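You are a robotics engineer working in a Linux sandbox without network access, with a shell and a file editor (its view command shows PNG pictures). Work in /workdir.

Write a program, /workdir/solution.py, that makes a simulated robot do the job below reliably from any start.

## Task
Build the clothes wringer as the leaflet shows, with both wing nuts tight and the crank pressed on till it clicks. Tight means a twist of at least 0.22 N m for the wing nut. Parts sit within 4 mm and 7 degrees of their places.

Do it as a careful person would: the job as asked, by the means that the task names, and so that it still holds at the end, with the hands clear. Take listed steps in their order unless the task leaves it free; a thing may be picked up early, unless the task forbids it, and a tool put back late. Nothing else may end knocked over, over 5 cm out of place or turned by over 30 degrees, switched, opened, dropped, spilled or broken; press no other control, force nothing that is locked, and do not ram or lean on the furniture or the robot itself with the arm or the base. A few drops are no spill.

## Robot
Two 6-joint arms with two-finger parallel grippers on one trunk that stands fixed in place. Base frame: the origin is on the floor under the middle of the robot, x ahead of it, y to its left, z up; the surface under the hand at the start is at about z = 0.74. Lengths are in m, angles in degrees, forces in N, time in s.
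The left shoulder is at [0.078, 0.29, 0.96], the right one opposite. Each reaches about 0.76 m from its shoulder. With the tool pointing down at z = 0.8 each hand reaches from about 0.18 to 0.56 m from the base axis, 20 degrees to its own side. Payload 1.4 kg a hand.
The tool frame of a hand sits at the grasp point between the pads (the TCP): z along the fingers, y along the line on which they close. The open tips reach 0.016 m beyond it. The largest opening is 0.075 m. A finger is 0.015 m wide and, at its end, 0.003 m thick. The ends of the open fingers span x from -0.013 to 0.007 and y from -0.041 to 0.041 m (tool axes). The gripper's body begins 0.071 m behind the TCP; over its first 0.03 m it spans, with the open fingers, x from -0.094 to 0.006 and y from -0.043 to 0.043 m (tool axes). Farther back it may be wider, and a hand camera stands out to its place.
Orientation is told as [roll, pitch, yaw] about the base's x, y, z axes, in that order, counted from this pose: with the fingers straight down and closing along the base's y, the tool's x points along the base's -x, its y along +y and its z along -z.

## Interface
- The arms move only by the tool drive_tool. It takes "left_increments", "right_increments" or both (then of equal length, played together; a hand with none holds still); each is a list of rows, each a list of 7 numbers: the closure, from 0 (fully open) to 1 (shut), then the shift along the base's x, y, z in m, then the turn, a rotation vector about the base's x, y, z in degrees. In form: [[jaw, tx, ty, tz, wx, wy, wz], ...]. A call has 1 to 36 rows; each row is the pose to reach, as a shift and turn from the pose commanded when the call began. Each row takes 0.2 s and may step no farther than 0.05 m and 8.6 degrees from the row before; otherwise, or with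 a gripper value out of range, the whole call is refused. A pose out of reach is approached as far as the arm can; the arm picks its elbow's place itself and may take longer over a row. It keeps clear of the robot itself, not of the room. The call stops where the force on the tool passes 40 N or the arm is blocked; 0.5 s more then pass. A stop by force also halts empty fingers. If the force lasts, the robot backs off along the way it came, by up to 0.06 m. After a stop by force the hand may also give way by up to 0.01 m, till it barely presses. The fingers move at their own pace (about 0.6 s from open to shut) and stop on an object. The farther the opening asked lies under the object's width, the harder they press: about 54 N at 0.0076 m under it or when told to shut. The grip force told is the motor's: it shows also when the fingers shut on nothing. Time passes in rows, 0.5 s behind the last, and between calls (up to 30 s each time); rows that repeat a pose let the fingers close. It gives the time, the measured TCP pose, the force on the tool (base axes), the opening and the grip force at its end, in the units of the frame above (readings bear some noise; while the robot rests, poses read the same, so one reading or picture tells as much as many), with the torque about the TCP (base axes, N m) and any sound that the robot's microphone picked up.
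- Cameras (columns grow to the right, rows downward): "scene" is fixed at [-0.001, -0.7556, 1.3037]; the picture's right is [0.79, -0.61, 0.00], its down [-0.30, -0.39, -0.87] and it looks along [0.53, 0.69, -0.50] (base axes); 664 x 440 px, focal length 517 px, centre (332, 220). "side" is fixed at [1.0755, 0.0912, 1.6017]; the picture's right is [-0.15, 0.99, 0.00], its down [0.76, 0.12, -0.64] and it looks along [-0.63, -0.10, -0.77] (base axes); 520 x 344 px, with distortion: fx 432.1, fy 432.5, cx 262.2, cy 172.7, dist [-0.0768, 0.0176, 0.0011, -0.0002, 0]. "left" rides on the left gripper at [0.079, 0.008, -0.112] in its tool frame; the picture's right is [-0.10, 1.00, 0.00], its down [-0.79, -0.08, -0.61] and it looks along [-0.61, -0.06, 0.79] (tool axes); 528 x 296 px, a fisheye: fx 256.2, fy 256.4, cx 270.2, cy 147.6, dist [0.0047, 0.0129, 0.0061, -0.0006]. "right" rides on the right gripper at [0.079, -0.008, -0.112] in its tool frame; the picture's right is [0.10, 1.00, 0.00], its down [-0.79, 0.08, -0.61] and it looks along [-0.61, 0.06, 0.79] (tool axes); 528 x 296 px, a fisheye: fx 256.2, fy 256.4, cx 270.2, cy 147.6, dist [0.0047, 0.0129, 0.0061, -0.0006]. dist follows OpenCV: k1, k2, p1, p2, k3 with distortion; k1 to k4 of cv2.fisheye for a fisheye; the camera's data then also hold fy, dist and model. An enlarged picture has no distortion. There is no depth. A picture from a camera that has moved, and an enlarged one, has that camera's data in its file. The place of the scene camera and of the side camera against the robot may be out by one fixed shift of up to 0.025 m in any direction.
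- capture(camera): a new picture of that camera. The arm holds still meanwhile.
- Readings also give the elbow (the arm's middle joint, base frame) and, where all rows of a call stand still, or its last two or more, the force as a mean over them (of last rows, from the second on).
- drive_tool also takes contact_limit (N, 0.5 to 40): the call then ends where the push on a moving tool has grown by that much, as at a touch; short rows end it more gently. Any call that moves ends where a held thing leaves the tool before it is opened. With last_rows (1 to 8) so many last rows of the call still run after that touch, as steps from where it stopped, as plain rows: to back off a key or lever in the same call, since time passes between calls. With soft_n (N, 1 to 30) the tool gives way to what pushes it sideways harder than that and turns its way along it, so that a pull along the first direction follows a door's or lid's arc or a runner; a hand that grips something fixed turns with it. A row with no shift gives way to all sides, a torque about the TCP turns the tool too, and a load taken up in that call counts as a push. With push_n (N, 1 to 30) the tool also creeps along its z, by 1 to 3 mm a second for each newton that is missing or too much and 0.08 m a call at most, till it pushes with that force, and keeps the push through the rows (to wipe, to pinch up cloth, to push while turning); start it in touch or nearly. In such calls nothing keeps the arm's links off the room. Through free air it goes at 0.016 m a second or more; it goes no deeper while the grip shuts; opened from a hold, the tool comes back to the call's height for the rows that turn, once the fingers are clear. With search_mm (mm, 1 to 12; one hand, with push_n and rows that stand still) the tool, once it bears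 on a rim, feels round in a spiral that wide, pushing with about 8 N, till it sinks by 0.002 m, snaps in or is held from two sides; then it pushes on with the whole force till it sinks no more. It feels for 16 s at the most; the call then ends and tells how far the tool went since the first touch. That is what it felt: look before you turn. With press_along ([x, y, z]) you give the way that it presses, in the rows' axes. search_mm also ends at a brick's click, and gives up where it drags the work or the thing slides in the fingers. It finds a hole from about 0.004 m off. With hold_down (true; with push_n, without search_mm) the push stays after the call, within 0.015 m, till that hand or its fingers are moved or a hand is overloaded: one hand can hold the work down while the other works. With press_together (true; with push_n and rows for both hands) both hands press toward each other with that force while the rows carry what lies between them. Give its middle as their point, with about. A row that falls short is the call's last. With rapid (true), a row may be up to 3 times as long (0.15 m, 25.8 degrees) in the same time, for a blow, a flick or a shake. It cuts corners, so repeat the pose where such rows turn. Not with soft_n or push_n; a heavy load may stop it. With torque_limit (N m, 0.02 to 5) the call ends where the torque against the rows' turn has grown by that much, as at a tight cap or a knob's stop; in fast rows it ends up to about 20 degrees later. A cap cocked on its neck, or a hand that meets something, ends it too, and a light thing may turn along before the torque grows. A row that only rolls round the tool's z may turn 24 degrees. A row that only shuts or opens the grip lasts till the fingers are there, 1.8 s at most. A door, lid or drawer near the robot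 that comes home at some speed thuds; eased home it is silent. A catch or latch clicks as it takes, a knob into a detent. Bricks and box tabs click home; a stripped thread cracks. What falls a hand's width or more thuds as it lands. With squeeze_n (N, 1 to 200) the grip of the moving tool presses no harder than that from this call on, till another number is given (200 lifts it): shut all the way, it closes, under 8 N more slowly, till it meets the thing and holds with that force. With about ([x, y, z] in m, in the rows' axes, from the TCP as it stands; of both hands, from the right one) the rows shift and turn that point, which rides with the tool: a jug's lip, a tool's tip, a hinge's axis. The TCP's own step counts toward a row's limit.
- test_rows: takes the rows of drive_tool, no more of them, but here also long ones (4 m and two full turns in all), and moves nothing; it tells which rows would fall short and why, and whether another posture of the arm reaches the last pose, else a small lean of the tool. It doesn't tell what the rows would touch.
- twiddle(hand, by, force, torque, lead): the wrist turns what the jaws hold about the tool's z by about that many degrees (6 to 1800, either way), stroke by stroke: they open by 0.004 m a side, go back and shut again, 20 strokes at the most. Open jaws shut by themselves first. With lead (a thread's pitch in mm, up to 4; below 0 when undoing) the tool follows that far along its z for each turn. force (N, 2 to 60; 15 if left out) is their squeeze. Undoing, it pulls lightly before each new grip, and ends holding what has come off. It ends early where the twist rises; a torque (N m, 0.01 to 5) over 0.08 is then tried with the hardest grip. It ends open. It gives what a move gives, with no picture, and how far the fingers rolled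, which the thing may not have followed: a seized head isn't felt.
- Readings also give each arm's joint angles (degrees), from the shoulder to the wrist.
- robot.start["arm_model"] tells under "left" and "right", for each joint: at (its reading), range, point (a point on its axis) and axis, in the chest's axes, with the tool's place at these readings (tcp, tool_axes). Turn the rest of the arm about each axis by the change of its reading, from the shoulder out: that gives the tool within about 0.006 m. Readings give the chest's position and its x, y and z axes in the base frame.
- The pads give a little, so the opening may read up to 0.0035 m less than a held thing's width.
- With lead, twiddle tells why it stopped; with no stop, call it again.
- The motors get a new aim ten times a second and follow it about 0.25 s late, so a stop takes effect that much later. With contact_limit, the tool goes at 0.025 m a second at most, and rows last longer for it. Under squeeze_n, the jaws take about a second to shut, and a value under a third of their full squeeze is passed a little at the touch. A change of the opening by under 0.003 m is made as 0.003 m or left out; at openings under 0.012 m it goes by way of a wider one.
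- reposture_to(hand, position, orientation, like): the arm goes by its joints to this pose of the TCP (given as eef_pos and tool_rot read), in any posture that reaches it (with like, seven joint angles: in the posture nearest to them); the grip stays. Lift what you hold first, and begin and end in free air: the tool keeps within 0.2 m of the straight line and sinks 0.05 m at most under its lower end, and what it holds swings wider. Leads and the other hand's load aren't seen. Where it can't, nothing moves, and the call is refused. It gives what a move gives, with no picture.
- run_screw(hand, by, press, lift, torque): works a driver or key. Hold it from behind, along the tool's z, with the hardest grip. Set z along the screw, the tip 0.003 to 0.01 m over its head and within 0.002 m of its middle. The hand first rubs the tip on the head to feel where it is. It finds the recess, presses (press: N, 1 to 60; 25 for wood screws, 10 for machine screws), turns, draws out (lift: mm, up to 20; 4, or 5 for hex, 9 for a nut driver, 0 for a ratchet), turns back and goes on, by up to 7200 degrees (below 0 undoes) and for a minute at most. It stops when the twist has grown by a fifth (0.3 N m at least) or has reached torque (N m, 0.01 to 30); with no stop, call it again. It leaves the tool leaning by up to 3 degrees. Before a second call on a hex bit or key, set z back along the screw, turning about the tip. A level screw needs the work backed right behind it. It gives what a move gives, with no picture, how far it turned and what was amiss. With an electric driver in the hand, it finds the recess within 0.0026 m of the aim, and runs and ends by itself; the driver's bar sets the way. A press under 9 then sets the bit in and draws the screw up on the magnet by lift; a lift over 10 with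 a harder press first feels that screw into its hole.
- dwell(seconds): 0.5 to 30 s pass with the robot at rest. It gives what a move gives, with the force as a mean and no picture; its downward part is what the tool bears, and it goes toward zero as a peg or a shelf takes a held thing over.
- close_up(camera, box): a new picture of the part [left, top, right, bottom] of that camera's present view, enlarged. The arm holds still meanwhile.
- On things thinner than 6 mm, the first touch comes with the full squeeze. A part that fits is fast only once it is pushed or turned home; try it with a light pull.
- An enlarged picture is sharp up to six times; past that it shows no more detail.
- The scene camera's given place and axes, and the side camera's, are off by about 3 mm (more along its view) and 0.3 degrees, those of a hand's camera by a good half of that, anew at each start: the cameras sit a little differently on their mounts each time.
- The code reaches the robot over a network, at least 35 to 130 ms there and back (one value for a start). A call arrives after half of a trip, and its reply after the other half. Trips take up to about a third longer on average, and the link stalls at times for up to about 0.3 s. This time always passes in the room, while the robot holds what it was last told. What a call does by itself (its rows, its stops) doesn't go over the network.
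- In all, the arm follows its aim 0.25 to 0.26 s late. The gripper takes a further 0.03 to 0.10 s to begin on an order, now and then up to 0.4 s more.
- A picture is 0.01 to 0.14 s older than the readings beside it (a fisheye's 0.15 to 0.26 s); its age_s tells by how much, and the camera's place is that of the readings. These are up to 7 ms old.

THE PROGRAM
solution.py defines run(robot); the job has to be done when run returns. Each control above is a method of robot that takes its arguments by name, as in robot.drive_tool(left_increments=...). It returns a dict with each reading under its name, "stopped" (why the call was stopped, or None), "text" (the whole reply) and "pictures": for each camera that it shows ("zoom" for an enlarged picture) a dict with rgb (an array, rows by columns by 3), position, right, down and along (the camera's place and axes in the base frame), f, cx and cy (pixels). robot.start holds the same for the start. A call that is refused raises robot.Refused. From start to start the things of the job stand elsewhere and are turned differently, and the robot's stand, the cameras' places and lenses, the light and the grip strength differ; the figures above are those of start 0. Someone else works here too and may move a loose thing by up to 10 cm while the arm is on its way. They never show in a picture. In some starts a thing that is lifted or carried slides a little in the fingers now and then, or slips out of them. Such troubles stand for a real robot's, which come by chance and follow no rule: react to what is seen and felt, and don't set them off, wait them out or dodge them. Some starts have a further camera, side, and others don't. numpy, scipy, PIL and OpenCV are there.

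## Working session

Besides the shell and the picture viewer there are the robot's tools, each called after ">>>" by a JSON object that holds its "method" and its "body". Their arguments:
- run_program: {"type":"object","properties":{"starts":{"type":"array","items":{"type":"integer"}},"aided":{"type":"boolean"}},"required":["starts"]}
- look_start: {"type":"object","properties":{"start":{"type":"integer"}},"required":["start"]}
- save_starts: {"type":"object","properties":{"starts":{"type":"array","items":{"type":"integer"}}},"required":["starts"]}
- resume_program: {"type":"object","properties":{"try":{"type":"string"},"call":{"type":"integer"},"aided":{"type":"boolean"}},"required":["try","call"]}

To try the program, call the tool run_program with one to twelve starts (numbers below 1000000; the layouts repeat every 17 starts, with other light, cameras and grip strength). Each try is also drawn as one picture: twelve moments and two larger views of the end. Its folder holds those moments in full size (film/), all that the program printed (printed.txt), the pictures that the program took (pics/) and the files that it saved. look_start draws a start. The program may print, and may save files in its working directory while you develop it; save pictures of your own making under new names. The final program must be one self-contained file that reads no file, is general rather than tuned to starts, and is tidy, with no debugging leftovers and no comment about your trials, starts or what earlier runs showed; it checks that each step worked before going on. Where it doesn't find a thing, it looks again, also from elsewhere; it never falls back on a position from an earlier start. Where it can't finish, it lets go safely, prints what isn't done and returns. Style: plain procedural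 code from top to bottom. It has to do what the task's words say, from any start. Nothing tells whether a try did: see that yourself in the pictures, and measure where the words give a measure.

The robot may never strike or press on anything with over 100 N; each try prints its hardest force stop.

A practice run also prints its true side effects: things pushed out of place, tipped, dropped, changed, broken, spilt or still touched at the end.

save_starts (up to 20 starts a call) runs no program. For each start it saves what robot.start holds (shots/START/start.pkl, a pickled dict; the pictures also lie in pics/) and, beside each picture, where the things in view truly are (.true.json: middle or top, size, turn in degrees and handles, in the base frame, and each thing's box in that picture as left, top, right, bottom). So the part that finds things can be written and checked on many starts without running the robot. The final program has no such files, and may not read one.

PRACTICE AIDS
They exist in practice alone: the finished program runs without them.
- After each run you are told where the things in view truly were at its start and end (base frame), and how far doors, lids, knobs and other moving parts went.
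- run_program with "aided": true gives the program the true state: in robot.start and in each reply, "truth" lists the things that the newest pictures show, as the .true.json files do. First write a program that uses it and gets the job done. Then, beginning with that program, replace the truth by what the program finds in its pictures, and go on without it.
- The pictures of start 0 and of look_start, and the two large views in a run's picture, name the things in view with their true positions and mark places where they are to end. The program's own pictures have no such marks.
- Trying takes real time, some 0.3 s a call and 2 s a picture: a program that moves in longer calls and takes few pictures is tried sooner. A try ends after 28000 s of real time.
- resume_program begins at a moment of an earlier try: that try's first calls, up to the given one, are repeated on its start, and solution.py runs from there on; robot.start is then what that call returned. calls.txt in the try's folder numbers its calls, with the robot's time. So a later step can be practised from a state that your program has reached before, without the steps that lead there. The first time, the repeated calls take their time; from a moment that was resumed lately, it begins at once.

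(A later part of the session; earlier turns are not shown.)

```bash
cd /workdir; cat src/75_grips.py src/80_seats.py
```

```text
# ---------------------------------------------------------------- choosing grips
# A grip is the tool's pose in the part's frame. Grips and the postures that they ask for are given
# costs, which grow as reach, room or hold get scarce and are infinite where these are lacking.

PAD_SPOT, TIP_SPOT = np.array([(-1, 0, 7), (1.5, 0, 11.5)]) * MM
PAD = np.array([(x, 0, z) for z in np.arange(15, -10, -2) for x in np.arange(5.5, 0.9 * (z - 16), -2)]) * MM
SLACK = 3 * MM
STROKE = 80
NUT_TILTS = [shifted(turn(X, tilt), 5.4 * MM * Z) for tilt in (30, -30)]


def pinches(kind):
    """The ways to pinch a part, in mm: the closing axis, the width, the points between the pads and a cost."""
    spokes = [rot(Y, angle) @ X for angle in range(0, 180, 15)]
    if 'bearing' in kind:
        height = {'bottom bearing': 20, 'tall bearing': 45, 'pinned bearing': 18}[kind]
        levels = [level for level in (3, 8, 14, 22, 31, 37, 42) if level <= height] + [height - 2] * (height < 25)
        return [(Y, 27, block((-11, -4, 4, 11), (0,), levels), 0), (X, 37.8, block((0,), (-11.6, 11.6), levels[::2]), 2)]
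    if 'roller' in kind:
        return [(spoke, 44, block((0,), (-20, 0, 20), (0,)) + out * np.cross(spoke, Y), 0) for spoke in spokes for out in (-4, 4)]
    if kind == 'spring':
        return [(rot(X, 90) @ spoke, 16.6, block((0,), (0,), (4, 10, 20.6, 26.6)), 0) for spoke in spokes]
    if kind in PLANKS:
        width, thickness = (56, 12) if kind == 'bridge' else (46, 10)
        inward, middle = width / 2 - 13, (thickness / 2,)
        return [(X, width, block((0,), (-132, -120, -90, -60, -30, 0, 30, 60, 90, 120, 132), (thickness - 3,)), 0),
                (Z, thickness, block((-inward, inward), (-80, -40, 0, 40, 80), middle), 0),
                (Z, thickness, block((-17, -13, 13, 17), (-131, -125, 125, 131), middle), 0)]
    if kind == 'wing nut':
        return [(X, 35.5, block((0,), (0,), (13, 16)), 1.5), (Y, 4, block((-13.5, 13.5), (0,), (15, 18)), 0),
                (Y, 15.6, block((0,), (0,), (6, 9)), 0.5), (Z, 11, block((-1, 1), (-5.5, 5.5), (5.5,)), 0)]
    if kind == 'crank':
        return ([(spoke, 21.2, block((0,), (-28, -40), (-54.5,)), spoke[0] ** 2) for spoke in spokes]
                + [(spoke, 21.4, block((0,), (4, 9), (0,)), 0) for spoke in spokes[::2]]
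                + [(Y, 5.7, block((0,), (-2.8,), (-22, -30)), 0), (X, 21, block((0,), (-2.8,), (-18, -30)), 0)])
    return [(X, 0.8, block((-49.6, 49.6), (-60, -40, -20, 0, 20, 40, 60), (13, 16)), 0)]


@cache
def grips_of(kind):
    """All grips on a kind of part, with their widths and costs."""
    model = MODELS[kind]
    solid = make_model([corners / MM for corners in model.pieces], 1.2 if kind == 'wing nut' else 9)
    rows = []
    for axis, width, points, cost in pinches(kind):
        first = unit(np.cross(axis, Y if abs(axis[1]) < 0.5 and kind != 'spring' else Z))
        rotations = [rot(axis, angle) @ np.column_stack([np.cross(side * axis, first), side * axis, first])
                     for side in (1, -1) for angle in range(0, 360, 10)]
        spots = [PAD_SPOT] + (kind in ('wing nut', 'spring')) * [TIP_SPOT]
        poses = np.array([pose(point * MM - rotation @ spot, rotation) for spot in spots for point in points for rotation in rotations])
        touch = np.minimum(*(distances(solid, apply(poses, PAD + side * (width / 2 - 0.4) * MM * Y), MM) < 0.3 * MM
                             for side in (1, -1)))
        area = 4 * touch.sum(1) + 1e-9
        middle = apply(inverse(poses), model.centre[None])[:, 0] - 4 * touch @ PAD / area[:, None]
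        costs = cost + 50 / area + (np.linalg.norm(middle, axis=1) / (0.02 if 'roller' in kind else 0.08)) ** 2
        free = clearance(gripper(width * MM + 2 * SLACK), poses, [(solid, np.eye(4))], SLACK) > SLACK - MM
        free &= clearance(gripper(width * MM + 3 * MM)[:2], poses, [(solid, np.eye(4))], SLACK) > 1.3 * MM
        rows += [(place, width * MM, cost) for place, cost, good in zip(poses, costs, free & (area > 25)) if good]
    return SimpleNamespace(**dict(zip(('poses', 'widths', 'costs'), map(np.array, zip(*rows)))))


def some_of(grips, index):
    return SimpleNamespace(poses=grips.poses[index], widths=grips.widths[index], costs=grips.costs[index])


def grip_on(thing):
    """The present grip on a held part, as a set of one."""
    return SimpleNamespace(poses=inverse(thing.pose)[None], widths=np.array([thing.width]), costs=np.zeros(1))


def symmetries(kind):
    """The motions that leave a part the same as far as its use goes."""
    if kind in ('crank', 'grey roller'):
        ends = [np.eye(4)]
    else:
        ends = [np.eye(4), turn(X if kind == 'spring' else Z, 180)]
    if 'roller' in kind or kind == 'spring':
        spins = [turn(Z if kind == 'spring' else Y, angle) for angle in range(0, 360, 15)]
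    elif kind == 'wing nut':
        spins = [turn(Z, angle) for angle in range(0, 180, 10)]
    else:
        spins = [np.eye(4), turn(X, 180)] if kind == 'tall bearing' else [np.eye(4)]
    middle = pose(MODELS[kind].centre * Z * (kind != 'crank'))
    return np.array([middle @ end @ spin @ inverse(middle) for end in ends for spin in spins])


def reach_costs(arm, tools, motions=()):
    """What it costs the arm to reach the tool poses, and these after each of the motions."""
    room = np.min([leeway(postures_for(arm, motion @ tools)) for motion in [np.eye(4), *motions]], axis=0)
    return np.where(room > 2, 8 / (room.clip(2) + 1), np.inf)


def room_costs(tools, widths, obstacles, floor):
    """What the gripper's nearness to the obstacles and the floor costs, with its jaws a little wider than the widths."""
    _, some, back = np.unique(np.column_stack([np.round(tools.reshape(-1, 16), 4) + 0.0, widths]), axis=0,
                              return_index=True, return_inverse=True)
    tools, widths, room = tools[some], widths[some], np.zeros(len(some))
    for width in np.unique(widths):
        index = np.flatnonzero(widths == width)
        parts = gripper(width + 2 * SLACK)
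        room[index] = np.minimum(2 * (height_of(parts[:2], tools[index]) - floor) + MM,
                                 (height_of(parts[2:], tools[index]) - cell.table - BOARD) / 2)
        for movers, share, least in ((parts[:2], 1, 0), (parts[2:], 0.5, 4 * MM), (gripper(width)[:2], 1, 0)):
            index = index[room[index] > 0]
            room[index] = np.minimum(room[index], share * (clearance(movers, tools[index], obstacles, 8 * MM / share + least) - least))
    return np.where(room > 0, 6 * MM / (room.clip(0) + MM), np.inf)[back.ravel()]


def costs_at(arm, grips, places, obstacles, floor, motions=(), extra=0.0):
    """The costs of the grips (rows) on a part at each of the places (columns).

    Without motions to make there, the hand comes along its own axis and leaves upward. Poses that were tried in vain cost more.
    """
    tools = (places[None] @ grips.poses[:, None]).reshape(-1, 4, 4)
    costs = reach_costs(arm, tools, motions or (pose(-0.045 * tools[:, :3, 2]), pose(0.04 * Z)))
    costs += (extra + np.zeros((len(grips.poses), len(places)))).ravel()
    index = np.flatnonzero(costs < np.inf)
    costs[index] += room_costs(tools[index], np.repeat(grips.widths, len(places))[index], obstacles, floor)
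    index = np.flatnonzero(costs < costs.min(initial=np.inf) + 12)
    wrists = link_poses(arm, postures_for(arm, tools[index]))[4]
    costs[index] += np.interp(clearance([(WRIST, np.eye(4))], wrists, obstacles), (0, 2 * MM, 0.012), (1e6, 3, 0))
    costs[costs > 1e3] = np.inf
    for tried in arm.tried:
        costs[index] += 2 * (np.linalg.norm((tools[index] - tried)[:, :3] * (1, 1, 1, 15), axis=(1, 2)) < 0.6)
    return costs.reshape(len(grips.poses), len(places))


def obstacles_for(thing):
    return bodies_of(other for other in cell.things if other is not thing and other.holder not in cell.arms) + cell.fixtures


def floor_under(model, place):
    return np.clip(apply(place, model.corners)[:, 2].min(), cell.table, cell.table + BOARD)


def pick_costs(arm, thing, grips):
    """A nut that lies on its side would flip over if it were squeezed by its wings' ends."""
    place = place_of(thing)
    flips = (thing.kind == 'wing nut' and abs(place[2, 2]) < 0.7) & (grips.widths > 0.03)
    costs = np.where(flips, np.inf, grips.costs)
    return costs + costs_at(arm, grips, place[None], obstacles_for(thing), floor_under(thing.model, place))[:, 0]


def seat_costs(arm, thing, grips, seat):
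    """For each grip, the least cost of bringing the part to its seat, its pose there and the height at which to let go.

    A nut's cost is the highest along its first stroke.
    """
    options = [(seat.place @ lean @ symmetry, cost, height) for lean, cost, height in seat.releases for symmetry in symmetries(thing.kind)]
    goals, extras, heights = map(np.array, zip(*options))
    costs = np.full((len(grips.poses), len(options)), np.inf)
    way = cell.frame.pose[:3, :3] @ seat.way
    for height in np.unique(heights):
        columns = np.flatnonzero(heights == height)
        rows = np.flatnonzero(costs.min(1) > extras[columns].min() + 2)
        costs[np.ix_(rows, columns)] = costs_at(
            arm, some_of(grips, rows), shifted(cell.frame.pose @ goals[columns], -height * way), obstacles_for(thing),
            cell.table, [pose(-way * (seat.mouth + 0.015 - height))], extras[columns])
    if thing.kind == 'wing nut':
        costs = np.max([np.roll(costs, angle // 10, axis=1) for angle in range(0, STROKE + 1, 10)], axis=0)
    return costs.min(1), goals[costs.argmin(1)], heights[costs.argmin(1)]


def likely(costs, count):
    """The indices of up to so many of the cheaper entries, varied but with the very cheapest."""
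    order = np.argsort(costs)
    order = order[costs[order] < min(costs.min() + 3, 1e3)]
    return order[np.unique((np.linspace(0, 1, count) ** 1.5 * (len(order) - 1)).astype(int))] if len(order) else order


def stages(thing):
    """The poses in which a small part can be set down with most room: on the parts board, a nut also where large parts lay."""
    grid = block((-33, -15, 5, 30), range(-135, 140, 15), (0,)) * MM
    spots = [apply(other.home, y * Y) for other in held_by(cell.frame) for y in (-0.06, 0.06)
             if thing.kind == 'wing nut' and other.kind in ('drip pan', 'cream roller')]
    count = 4 + len(spots)
    spots += [spot for other in cell.things if other.kind == 'parts board' for spot in apply(other.pose, grid)]
    if thing.kind not in SMALL_PARTS or not spots:
        return np.zeros((0, 4, 4))
    spots, places = np.array(spots) * (1, 1, 0) + (cell.table + 0.018) * Z, []
    room = np.min([distances(model, apply(inverse(place), spots), 0.05) for model, place in parts_known(but=thing)], axis=0)
    for _ in range(count):
        spot = spots[room.argmax()]
        places += [resting(thing.kind, rest, spot, cell.table + BOARD) for rest in turned([UPRIGHT], 0, 360, 30) if room.max() > 0.028]
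        room[np.linalg.norm(spots - spot, axis=1) < 0.08] = 0
    return np.array(places).reshape(-1, 4, 4)


def meeting_places(thing):
    """The poses in free air in which a part can go from one hand to the other."""
    rolls = range(0, 360, 45) if thing.kind == 'crank' or thing.kind in SMALL_PARTS else (0, 45, -45)
    places = np.array([pose(point, rotation) @ pose(-thing.model.centre)
                       for point in block((0.3, 0.38), (-0.1, 0, 0.1), (cell.table + 0.15, cell.table + 0.27))
                       for rotation in turned([rot(Y, roll) for roll in rolls], 0, 360, 30)])
    return places[clearance([(thing.model, np.eye(4))], places, obstacles_for(thing), 0.04) > 0.035]


def onward_costs(thing, seat):
    """For each arm, what each grip on the part costs from when it is taken until the part is in its seat.

    An arm that can't reach the seat of a large part may still hold the part while the other takes a better grip.
    """
    grips = grips_of(thing.kind)
    onward = {arm.name: grips.costs + seat_costs(arm, thing, grips, seat)[0] for arm in cell.arms}
    for arm in cell.arms:
        if thing.kind in LARGE_PARTS and onward[arm.name].min() == np.inf:
            index = likely(grips.costs, 40)
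            onward[arm.name][index] = grips.costs[index] + ways_by_hand(arm, thing, some_of(grips, index), onward)[0]
    return onward


def ways_by_stage(arm, thing, grips, onward):
    """For each grip, the least cost of setting the part down and taking it anew, and where to do so.

    A nut may be let go tilted, for it falls onto its foot.
    """
    places, obstacles, floor = stages(thing), obstacles_for(thing), cell.table + BOARD
    after = np.full(len(places), np.inf)
    for taker in cell.arms if len(places) else ():
        index = likely(onward[taker.name], 150)
        costs = costs_at(taker, some_of(grips_of(thing.kind), index), places, obstacles, floor)
        after = np.vstack([after, costs + onward[taker.name][index, None]]).min(0)
    if not (after < np.inf).any():
        return np.full(len(grips.poses), np.inf), None
    if thing.kind == 'wing nut':
        places = np.vstack([places] + [places @ tilt for tilt in NUT_TILTS])
        after = np.r_[after, after + 1, after + 1]
    costs = costs_at(arm, grips, places, obstacles, floor, extra=after + 2.5)
    return costs.min(1), places[costs.argmin(1)]


def ways_by_hand(arm, thing, grips, onward):
    """For each grip, the least cost of passing the part to the other hand, where to do so and that hand's grip."""
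    taker, places, obstacles = other_arm(arm), meeting_places(thing), obstacles_for(thing)
    index = likely(onward[taker.name], 60)
    if not len(index):
        return np.full(len(grips.poses), np.inf), None, None
    takes = some_of(grips_of(thing.kind), index)
    given = costs_at(arm, grips, places, obstacles, cell.table + 0.02, extra=5 * (places[:, 2, 3] - cell.table))
    taken = costs_at(taker, takes, places, obstacles, cell.table + 0.02) + onward[taker.name][index, None]
    costs, choices = [], []
    for grip, width, give in zip(grips.poses, grips.widths, given):
        giver = [(model, grip @ pose(-back * Z) @ offset) for model, offset in gripper(width + 0.012) for back in (0, 0.035)]
        room = np.min([clearance(gripper(takes.widths.max() + 0.016), takes.poses @ pose(-back * Z), giver, 0.03)
                       for back in (0, 0.025, 0.05)], axis=0)
        total = give + taken + np.where(room > 5 * MM, 0.03 / room.clip(MM), np.inf)[:, None]
        for _ in range(8):
            j, k = np.unravel_index(total.argmin(), total.shape)
            if total[j, k] == np.inf or arms_pass(arm, places[k] @ grip, places[k] @ takes.poses[j]):
                break
            total[np.linalg.norm(takes.poses[:, :3, :3] - takes.poses[j, :3, :3], axis=(1, 2)) < 0.5, k] = np.inf
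        else:
            total[j, k] = np.inf
        costs.append(total[j, k] + (1 if thing.kind in LARGE_PARTS else 5))
        choices.append((j, k))
    return np.array(costs), places[[k for _, k in choices]], [some_of(takes, [j]) for j, _ in choices]


def arms_pass(arm, tool, other_tool):
    """Whether the wrists and forearms stay clear while the other hand comes along its axis to its pose."""
    ours = arm_bodies(arm, tool, 0.03)
    for back in (0, 0.05):
        theirs = arm_bodies(other_arm(arm), other_tool @ pose(-back * Z), 0.03)
        if min(clearance(a[4:], np.eye(4)[None], b, 0.02)[0] for a, b in ((ours, theirs), (theirs, ours))) < 0.015:
            return False
    return True


def choose_pick(things, seat):
    """The arm, the part and the grip with which the seat is filled at the least cost."""
    options = []
    for thing in things:
        grips, onward = grips_of(thing.kind), onward_costs(thing, seat)
        for arm in cell.arms:
            picks = pick_costs(arm, thing, grips)
            total = picks + onward[arm.name] - grips.costs
            index = likely(picks, 150)
            if len(index) and total.min() > picks.min() + 6:
                total[index] = np.minimum(total[index], picks[index] + ways_by_stage(arm, thing, some_of(grips, index), onward)[0])
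            index = likely(picks, 30)
            if len(index) and total.min() > picks.min() + (5 if thing.kind in LARGE_PARTS else 14):
                total[index] = np.minimum(total[index], picks[index] + ways_by_hand(arm, thing, some_of(grips, index), onward)[0])
            total = np.minimum(total, picks + 100)
            options.append((total.min(), thing, arm, total.argmin()))
    cost, thing, arm, index = min(options, key=lambda option: option[0])
    if cost == np.inf:
        raise RuntimeError(f'no grip on the {seat.kind} is in reach')
    return arm, thing, some_of(grips, [index])


# ---------------------------------------------------------------- where the parts belong, in the frame's axes

def make_seat(kind, point, mouth, heights, cost=0.0, way=-Z, sites=((0, 0, 0),), aim=(1.2, 0.5)):
    """A part's place, given in mm. Coming along the way, the part meets its guides at the mouth's distance from there.

    It may be let go at the heights, each mm of which has a cost; a release is (lean, cost, height). The sites are the points of the part that
    have to be brought within the aim, across and along the rollers.
    """
    releases = [(np.eye(4), cost * height, height * MM) for height in heights]
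    return SimpleNamespace(kind=kind, place=pose(np.array(point) * MM), mouth=mouth * MM, way=way, releases=releases,
                           sites=np.array(sites) * MM, aim=np.array(aim) * MM, part=None, done=False, troubles=0)


def pan_seat():
    seat = make_seat('drip pan', (0, 0, 12.5), 5, (1,), sites=((-50, 95, 0), (-50, -95, 0)), aim=(1.8, 1.8))
    seat.releases += [(about(pose(-0.05 * X), turn(Y, -lean)), lean / 10, MM) for lean in (10, 20, 30)]
    return seat


def board_seat(x):
    seat = make_seat('feed board', (x, 0, 97), 14.5, (1, 4, 7, 9), 0.2, sites=((0, 126, 0), (0, -126, 0)), aim=(1, 1))
    seat.releases += [(turn(Y, side * lean), cost, 9 * MM) for side in (1, -1) for lean, cost in ((6, 3.2), (12, 6))]
    return seat


def leaflet_seats():
    """The seats in the order of the leaflet's steps."""
    ends = (126, -126)
    holes = [(0, y, 0) for y in ends]
    return [
        pan_seat(),
        *(make_seat('bottom bearing', (0, y, 70), 115, range(17, 100, 10), 0.05) for y in ends),
        make_seat('grey roller', (0, 0, 89.2), 108, (1,), sites=holes, aim=(3, 1.5)),
        *(make_seat('tall bearing', (0, y, 90), 95, range(1, 72, 10), 0.05) for y in ends),
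        make_seat('cream roller', (0, 0, 134.2), 63, (1,), sites=holes, aim=(3, 1.5)),
        *(make_seat('pinned bearing', (0, y, 135), 50, (12, 18, 24, 30, 36), 0.05) for y in ends),
        *(make_seat('spring', (0, y, 153), 14, (2, 5, 8, 10), 0.2, aim=(1, 1)) for y in ends),
        make_seat('bridge', (0, 0, 185), 21, (1, 5, 9), 0.2, sites=((-20.7, 126, 0), (20.7, -126, 0)), aim=(0.7, 0.7)),
        *(make_seat('wing nut', (-20.7 * np.sign(y), y, 198), 8, (3.5,), aim=(0.7, 0.7)) for y in ends),
        board_seat(56.5),
        board_seat(-56.5),
        make_seat('crank', (0, -168, 89.2), 23, (6,), way=Y, sites=((0, 18, 0),), aim=(0.8, 0.8)),
    ]
```

```bash
cd /workdir; cat src/85_handling.py src/88_nuts.py src/89_crank.py
```

```text
# ---------------------------------------------------------------- taking and passing on

def middle_of(thing):
    return apply(place_of(thing), thing.model.centre)


def in_fingers(thing):
    return thing.holder in cell.arms and thing.holder.width > max(thing.width - 5 * MM, 0.6 * MM)


def lose(thing, why):
    """Gives up on a part's pose, to look for the part anew, unless a hand still has it."""
    if not in_fingers(thing):
        cell.last_seen = middle_of(thing)
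        forget(thing)
    raise RuntimeError(f'the {thing.kind} {why}')


def likeness(view, thing, model, place):
    screens = bodies_of(other for other in cell.things if other is not thing)
    fit = register(view, (model, place), middle_of(thing), spread_of(4 * MM, 3), screens, 2)
    return fit.count * (fit.score - 0.2)


def find_spin(view, thing):
    """Gives a spring the coil whose spin about its axis fits its close views best."""
    thing.spins += [likeness(view, thing, coil, thing.pose) for coil in COILS]
    thing.model = COILS[np.argmax(2 * thing.spins + np.roll(thing.spins, 1) + np.roll(thing.spins, -1))]


def find_side(view, thing):
    """Finds out on which wing a nut rests, or which way up a bottom bearing is; these look much alike."""
    turns = [turn(Z, 38), turn(Z, -38)] if thing.kind == 'wing nut' else [about(pose(thing.model.centre), turn(X, 180))]
    place = max((thing.pose @ motion for motion in turns), key=lambda place: likeness(view, thing, thing.model, place))
    if likeness(view, thing, thing.model, place) > likeness(view, thing, thing.model, thing.pose) + 5:
        thing.pose = place


def look_at_grip(arm, thing):
    """Looks at the part where the fingers are, or are going. Tells whether it is there."""
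    if thing.kind in SMALL_PARTS:
        view = snap(arm, middle_of(thing), 0.05)
    else:
        view = snap(arm, apply(true_pose(arm), 0.02 * Z), 0.08 if thing.kind == 'crank' else 0.2)
    if thing.kind == 'spring' and thing.holder is None:
        find_spin(view, thing)
    if thing.kind in ('wing nut', 'bottom bearing') and thing.holder is None:
        find_side(view, thing)
    return observe(view, thing)


def open_jaws(arm, tool, width):
    """Opens the jaws beyond a width, as far as they would have room at a pose."""
    opening = width + 2 * SLACK + MM
    while opening < width + 0.022 and clearance(gripper(opening + 3 * MM), tool[None], surroundings(arm))[0] > 2.5 * MM:
        opening += 3 * MM
    set_jaws(arm, opening)


def way_in(arm, tool):
    """The shift, in tool axes, from which the open hand best comes to a pose: in its fingers' plane, with most room."""
    up = unit(tool[2, :3] * (1, 0, 1))
    shifts = [length * way for length in (0.07, 0.05) for way in (-Z, unit(up - Z), up)]
    merits = []
    for shift in shifts:
        postures = postures_for(arm, tool @ pose(np.outer((1, 0.75, 0.5, 0.25), shift)))
        room = np.minimum(room_along(arm, postures), (0.01, 0.007, 0.004, 0.003))
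        merits.append(room.sum() + MM * min(leeway(postures).min() - 2, 0) - 0.3 * MM * len(merits))
    return shifts[np.argmax(merits)]


def take(arm, thing, grip):
    """Brings the open hand to a grip on a part, looking at the part on the way, and shuts it.

    It stops short if the part turns out to lie so differently that the grip has to be chosen anew. Tells whether it took it.
    """
    def tool(share):
        return place_of(thing) @ grip.poses[0] @ pose(share * back)

    width, back = grip.widths[0], -Z
    arm.tried.append(tool(0))
    open_jaws(arm, tool(0), width)
    back = way_in(arm, tool(0))
    travel(arm, tool(1))
    if thing.holder in cell.arms:
        take_up(thing, 1.5 * MM, 1)
    else:
        take_up(thing, 4 * MM, 3 if thing.kind in SMALL_PARTS else (0.5, 0.5, 1.5))
    for share, pace, leave in ((0.028 / np.linalg.norm(back), 0.012, 0.02), (0, 0.007, 0.012), (0, 0.007, 0.006)):
        aimed = tool(0)
        if not look_at_grip(arm, thing):
            draw_back(arm)
            lose(thing, 'is not where it was')
        length, angle = gap(tool(0), aimed)
        if length > leave or angle > 800 * leave:
            draw_back(arm)
            return False
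        if gap(true_pose(arm), tool(share))[0] > 1.5 * MM:
            glide(arm, tool(share), pace=pace)
    shift, spin = difference(inverse(tool(0)) @ true_pose(arm), np.eye(4))
    set_jaws(arm, 0)
    if not width - 4.5 * MM < arm.width < width + 3 * MM or arm.width < 0.6 * MM:
        found = arm.width
        let_go(arm, found)
        lose(thing, f'was missed by the fingers, which shut to {found / MM:.0f} mm')
    thing.holder, thing.width, thing.borne = arm, width, 0.0
    thing.pose = inverse(grip.poses[0] @ pose(shift * (1, 0, 1), rot(spin * Y)))
    return True


def let_go(arm, width):
    """Opens the jaws and draws back. Jaws that have shut on nothing stay shut, or they might spread inside something."""
    if width > 0.6 * MM:
        open_jaws(arm, true_pose(arm), width)
    draw_back(arm)


def draw_back(arm):
    """Draws the hand back in its fingers' plane, by the roomiest of some straight ways, until it is clear."""
    tool = true_pose(arm)
    back, options = -tool[:3, 2], []
    ways = np.array([back, unit(Z + back), Z, unit(Z - X), unit(back - X), -X])
    ways -= np.outer(ways @ tool[:3, 1], tool[:3, 1])
    for way in unit(ways[np.linalg.norm(ways, axis=1) > 0.6]):
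        run = pose(np.outer(np.arange(0.008, 0.1, 0.008), way)) @ tool
        postures = postures_for(arm, run)
        room = room_along(arm, postures) + 3 * MM * (leeway(postures) - 1).clip(None, 0)
        for count in range(3, len(run) + 1):
            tightness = ((room[:count] - 5 * MM).clip(None, 0) ** 2).sum() / MM
            options.append((tightness + 8 * max(0.013 - room[count - 1], 0) + 2 * MM * count, run[count - 1]))
    glide(arm, min(options, key=lambda option: option[0])[1], pace=0.008)


def hidden_from(arm, thing):
    """Whether other things hide most of a part from the hand's camera."""
    screens = bodies_of(other for other in cell.things if other is not thing)
    return screened(screens, apply(true_pose(arm), arm.mount[:3, 3]), apply(place_of(thing), thing.model.points[::5])).mean() > 0.45


def check_hold(arm, thing):
    """Makes sure that the part is in the hand, and measures how it sits there. One that can't be made out is laid down."""
    if not in_fingers(thing):
        lose(thing, 'has slipped out of the fingers')
    cell.subject = thing
    for scale in (1, 4):
        set_doubt(SUBJECT_ERRORS, scale ** 2 * spread_of((1.5 * MM, 0.5 * MM, 1.5 * MM), (1, 4, 1), thing.pose[:3, :3].T))
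        if hidden_from(arm, thing) or look_at_grip(arm, thing):
            return
    put_away(arm, thing)
    lose(thing, 'is not seen in the hand')


def pick_up(arm, thing, grip):
    park(other_arm(arm))
    if take(arm, thing, grip):
        thing.borne, thing.home = WEIGHTS.get(thing.kind, 0.0), place_of(thing)
        glide(arm, shifted(true_pose(arm), 0.04 * Z), pace=0.012)
        check_hold(arm, thing)


def set_down(arm, thing, place):
    park(other_arm(arm))
    travel(arm, shifted(place @ inverse(thing.pose), 0.02 * Z))
    check_hold(arm, thing)
    glide(arm, shifted(place @ inverse(thing.pose), 0.5 * MM * Z), pace=0.005)
    thing.pose, thing.holder = place, None
    let_go(arm, thing.width)
    thing.pose = resting(thing.kind, rot(Z, yaw_of(place)), place[:, 3], cell.table + BOARD)


def put_away(arm, thing):
    """Lays a held part down where it was taken from, or else as it hangs at the nearest free spot of the table."""
    movers, tool = gripper(arm.width + 0.02) + [(thing.model, thing.pose)], true_pose(arm)
    level = tool[2, 3] - height_of(movers, tool[None])[0] + cell.table + BOARD + 3 * MM
    spots = block(np.arange(0.3, 0.65, 0.04), np.arange(-0.56, 0.6, 0.04), (level,))
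    tools = np.vstack([pose(spots, rotation) for rotation in turned([tool[:3, :3]], -90, 91, 30)])
    tools = tools[leeway(postures_for(arm, tools)) > 3]
    tools = tools[clearance(movers, tools, surroundings(arm), 0.02) > 0.015]
    homes = shifted(thing.home @ symmetries(thing.kind), MM * Z)
    costs = costs_at(arm, grip_on(thing), homes, obstacles_for(thing), cell.table)[0]
    homes = homes[likely(costs, 2 * (thing.home[2, 3] < cell.table + 0.06))] @ inverse(thing.pose)
    for goal in [*homes, *sorted(tools, key=lambda goal: np.dot(gap(goal, tool), (1, 0.002)))[:5]]:
        postures = route(arm, goal, 400)
        if postures is not None:
            travel(arm, goal, postures)
            hand_over(thing, None)
            return let_go(arm, thing.width)
    raise RuntimeError(f'there is no place to lay the {thing.kind} down')


def pass_on(arm, thing, place, grip):
    taker, width = other_arm(arm), thing.width
    park(taker)
    travel(arm, place @ inverse(thing.pose))
    check_hold(arm, thing)
    if take(taker, thing, grip):
        thing.borne = WEIGHTS.get(thing.kind, 0.0)
        drive(taker, [taker.command])
        let_go(arm, width)
        park(arm)
        check_hold(taker, thing)


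def carry_on(thing, seat):
    """Takes a held part one step nearer to its seat: into it, to the other hand, or down for a better grip."""
    arm, grip = thing.holder, grip_on(thing)
    (direct,), (seat.goal,), (seat.height,) = seat_costs(arm, thing, grip, seat)
    if direct > 6:
        onward = onward_costs(thing, seat)
        (staged,), stage = ways_by_stage(arm, thing, grip, onward)
        (passed,), meeting, takes = ways_by_hand(arm, thing, grip, onward)
        if passed < min(direct - 2, staged):
            return pass_on(arm, thing, meeting[0], takes[0])
        if staged < direct - 2:
            return set_down(arm, thing, stage[0])
    if direct == np.inf:
        return put_away(arm, thing)
    return insert(arm, thing, seat)


# ---------------------------------------------------------------- turning the wing nuts
# The studs are out of reach for an upright hand, so a nearly level hand swings about them in quarter turns.
# It holds the nut by the wings' ends and along the wings by turns.

PITCH = MM
TIGHT = 0.37
SWING_OPENING = 0.052


def swing_pose(nut, heading):
    """The tool's pose for holding a nut on its stud, for one heading of the hand or many."""
    return pose(place_of(nut)[:3, 3], rot(Z, heading)) @ tool_pose((2 * MM, 0, 14.5 * MM), 70)


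def heading_of(arm):
    along = true_pose(arm)[:3, 2]
    return np.degrees(np.arctan2(along[1], along[0]))


def swing_end(arm, nut):
    """The heading at which the strokes end, so that they lie in the middle of the hand's room."""
    headings = np.arange(-120, 121, 5)
    tools = swing_pose(nut, headings)
    free = reach_costs(arm, tools, [pose(0.03 * Z)]) < 1.5
    free &= clearance(gripper(SWING_OPENING)[2:], tools, surroundings(arm), 0.02) > 0.012
    if free.sum() < 20:
        raise RuntimeError('there is no room to turn the wing nut')
    return max(headings[free].min(), headings[free].mean() - 50)


def swing(arm, nut, heading, **options):
    start = heading_of(arm)
    return work(arm, swing_pose(nut, np.linspace(start, heading, int(abs(heading - start) / 7.2) + 2))[1:], **options)


def look_at_nut(arm, nut, doubt=0.4 * MM):
    """Measures a nut on its stud, however its wings stand. Tells whether it is there."""
    def evidence(yaw):
        nut.pose = expected @ turn(Z, yaw)
        take_up(nut, doubt, (0.5, 0.5, 10))
        return fit_in(view, nut, cell.doubt).evidence

    view, expected = snap(arm, middle_of(nut), 0.045), nut.pose
    observe(view, cell.frame, 6)
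    evidence(max(range(-90, 90, 30), key=evidence))
    return observe(view, nut, 0)


def stroke(arm, nut, end):
    """Grips the nut and turns it toward a heading, in small steps once it bears. Tells whether it got tight."""
    set_jaws(arm, 0)
    start, width, bearing = heading_of(arm), arm.width, False
    for _ in range(25):
        if bearing:
            stopped = swing(arm, nut, heading_of(arm) - 7)
        else:
            stopped = swing(arm, nut, end, torque_limit=0.25)
        twist = arm.torque[2] * (not stopped)
        bearing = stopped or twist > 0.15
        if twist > TIGHT or heading_of(arm) < end + 4 or arm.width < width - 1.2 * MM:
            break
    turned_by = heading_of(arm) - start
    nut.pose = shifted(nut.pose @ turn(Z, turned_by), turned_by / 360 * PITCH * Z)
    set_jaws(arm, SWING_OPENING)
    return twist > TIGHT


def tighten(seat):
    def next_heading():
        return end + 15 + (yaw_of(place_of(nut)) + 3 - end - 15) % 90

    nut, arm = seat.part, cell.arms[int(seat.place[1, 3] < 0)]
    park(other_arm(arm))
    set_jaws(arm, SWING_OPENING)
    end = swing_end(arm, nut)
    travel(arm, shifted(swing_pose(nut, next_heading()), 0.02 * Z))
    look_at_nut(arm, nut)
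    glide(arm, swing_pose(nut, next_heading()), pace=0.007)
    for _ in range(45):
        seen = look_at_nut(arm, nut)
        if abs(next_heading() - heading_of(arm)) > 3:
            swing(arm, nut, next_heading())
        if not seen or stroke(arm, nut, end):
            break
        swing(arm, nut, next_heading())
    else:
        seen = False
    tight = seen and look_at_nut(arm, nut) and nut.pose[2, 3] < seat.place[2, 3] + 2 * MM
    let_go(arm, SWING_OPENING)
    if not tight:
        raise RuntimeError('the wing nut is not tight')


def start_thread(arm, seat, tool):
    """Gives the held nut its first quarter turn. Tells whether it then withstands a light pull."""
    work(arm, [about(cell.frame.pose @ seat.place, turn(Z, -angle)) @ tool for angle in np.linspace(0, STROKE, 13)[1:]])
    height = arm.reading[2, 3]
    drive(arm, [shifted(arm.command, 0.01 * Z)] * 2, 0.004)
    caught = arm.reading[2, 3] < height + 3 * MM
    if caught:
        drive(arm, [shifted(arm.command, -0.008 * Z)], 0.004)
    return caught


# ---------------------------------------------------------------- pressing the crank on
# The right hand's shut fingertips push on the crank's hub while the left hand's hold the frame against them.

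FINGERTIPS = np.array([3, 0, 16]) * MM
HUB_BACK = -5.7 * MM * Y
CHEEK = np.array([0, 134.7, 50]) * MM


def find_shaft(seat):
    """Moves the crank's seat onto the grey roller's axis, which has some play in the frame."""
    arm, roller = cell.arms[1], next(thing for thing in cell.things if thing.kind == 'grey roller')
    park(other_arm(arm))
    roller.pose = pose(89.2 * MM * Z)
    take_up(roller, np.array([1.5, 2.5, 0.7]) * MM, (0.2, 0.01, 0.5))
    tip = in_frame(0, -0.155, 0.09)
    for leans, bearings in (((30, 40, 20), (260, 240, 220)), ((70, 60, 50), (220, 200, 240))):
        if look_from(arm, tip, 0.2, directions(leans, bearings)):
            view = snap(arm, tip, 0.06)
            observe(view, cell.frame, 6)
            observe(view, roller)
    seat.place[[0, 2], 3] = apply(roller.pose, -0.168 * Y)[[0, 2]]
    cell.sounds = ''


def push_pose(arm, point, force):
    """The tool pose, as nearly in line with the force as reach and room allow, with which to push on a point."""
    tools = np.array([tool_pose(point, tilt, yaw_of(cell.frame.pose) - arm.side * yaw, roll) @ pose(-FINGERTIPS)
                      for tilt in range(40, 91, 5) for yaw in range(30, 101, 5) for roll in range(-180, 180, 15)])
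    joints = postures_for(arm, tools)
    room = np.minimum.reduce([leeway(joints), leeway(joints + yielding(arm, joints, point, force)),
                              leeway(postures_for(arm, shifted(tools, -0.03 * unit(force))))])
    merits = 40 * tools[:, :3, 2] @ unit(force) - 30 / room.clip(0.1)
    for index in np.argsort(-merits)[:(room > 3).sum()]:
        if room_along(arm, postures_for(arm, shifted(tools[[index]], -0.015 * unit(force))), 0)[0] > 0.009:
            return tools[index]
    raise RuntimeError(f'the {arm.name} hand has no room to push')


def touch(arm, thing, spot, force):
    """Sets the shut fingertips on a spot of the frame or the subject, ready to push with up to that force."""
    def tool(away):
        return pose(apply(place_of(thing), spot) - away * unit(force), rotation) @ pose(-FINGERTIPS)

    set_jaws(arm, 0)
    rotation = push_pose(arm, apply(place_of(thing), spot), force)[:3, :3]
    travel(arm, tool(0.025))
    for away in (0.012, 0.007, 0.007, 0.007):
        view = snap(arm, apply(place_of(thing), spot), 0.07)
        seen = observe(view, cell.frame, 6)
        if not (seen if thing is cell.frame else observe(view, thing)):
            raise RuntimeError(f'the {thing.kind} is not seen before the fingertips')
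        if gap(true_pose(arm), tool(0.007))[0] < 2 * MM:
            break
        settle(arm, tool(away), unit(force), 0.006)
    work(arm, [tool(0)], 0.004)


def push(arm, force):
    arm.thrusts = [(FINGERTIPS, force)]
    return drive(arm, [arm.command] * 3, 0.008)


def clicked():
    return 'snap' in cell.sounds or 'click' in cell.sounds


def press_crank(seat):
    left, right = cell.arms
    way = cell.frame.pose[:3, 1]
    if not clicked():
        touch(left, cell.frame, CHEEK, -16 * way)
        take_up(seat.part, 1.5 * MM, 3)
        touch(right, seat.part, HUB_BACK, 30 * way)
        for arm, force in [(left, -6), (left, -12)] + [(right, force) for force in range(3, 34, 3)]:
            if push(arm, force * way) or clicked() or np.linalg.norm(arm.force) > 33:
                break
        for arm in (right, left):
            relax(arm)
            glide(arm, shifted(true_pose(arm), 0.03 * arm.side * way), pace=0.008)
    if not clicked():
        raise RuntimeError('the crank did not click')
```

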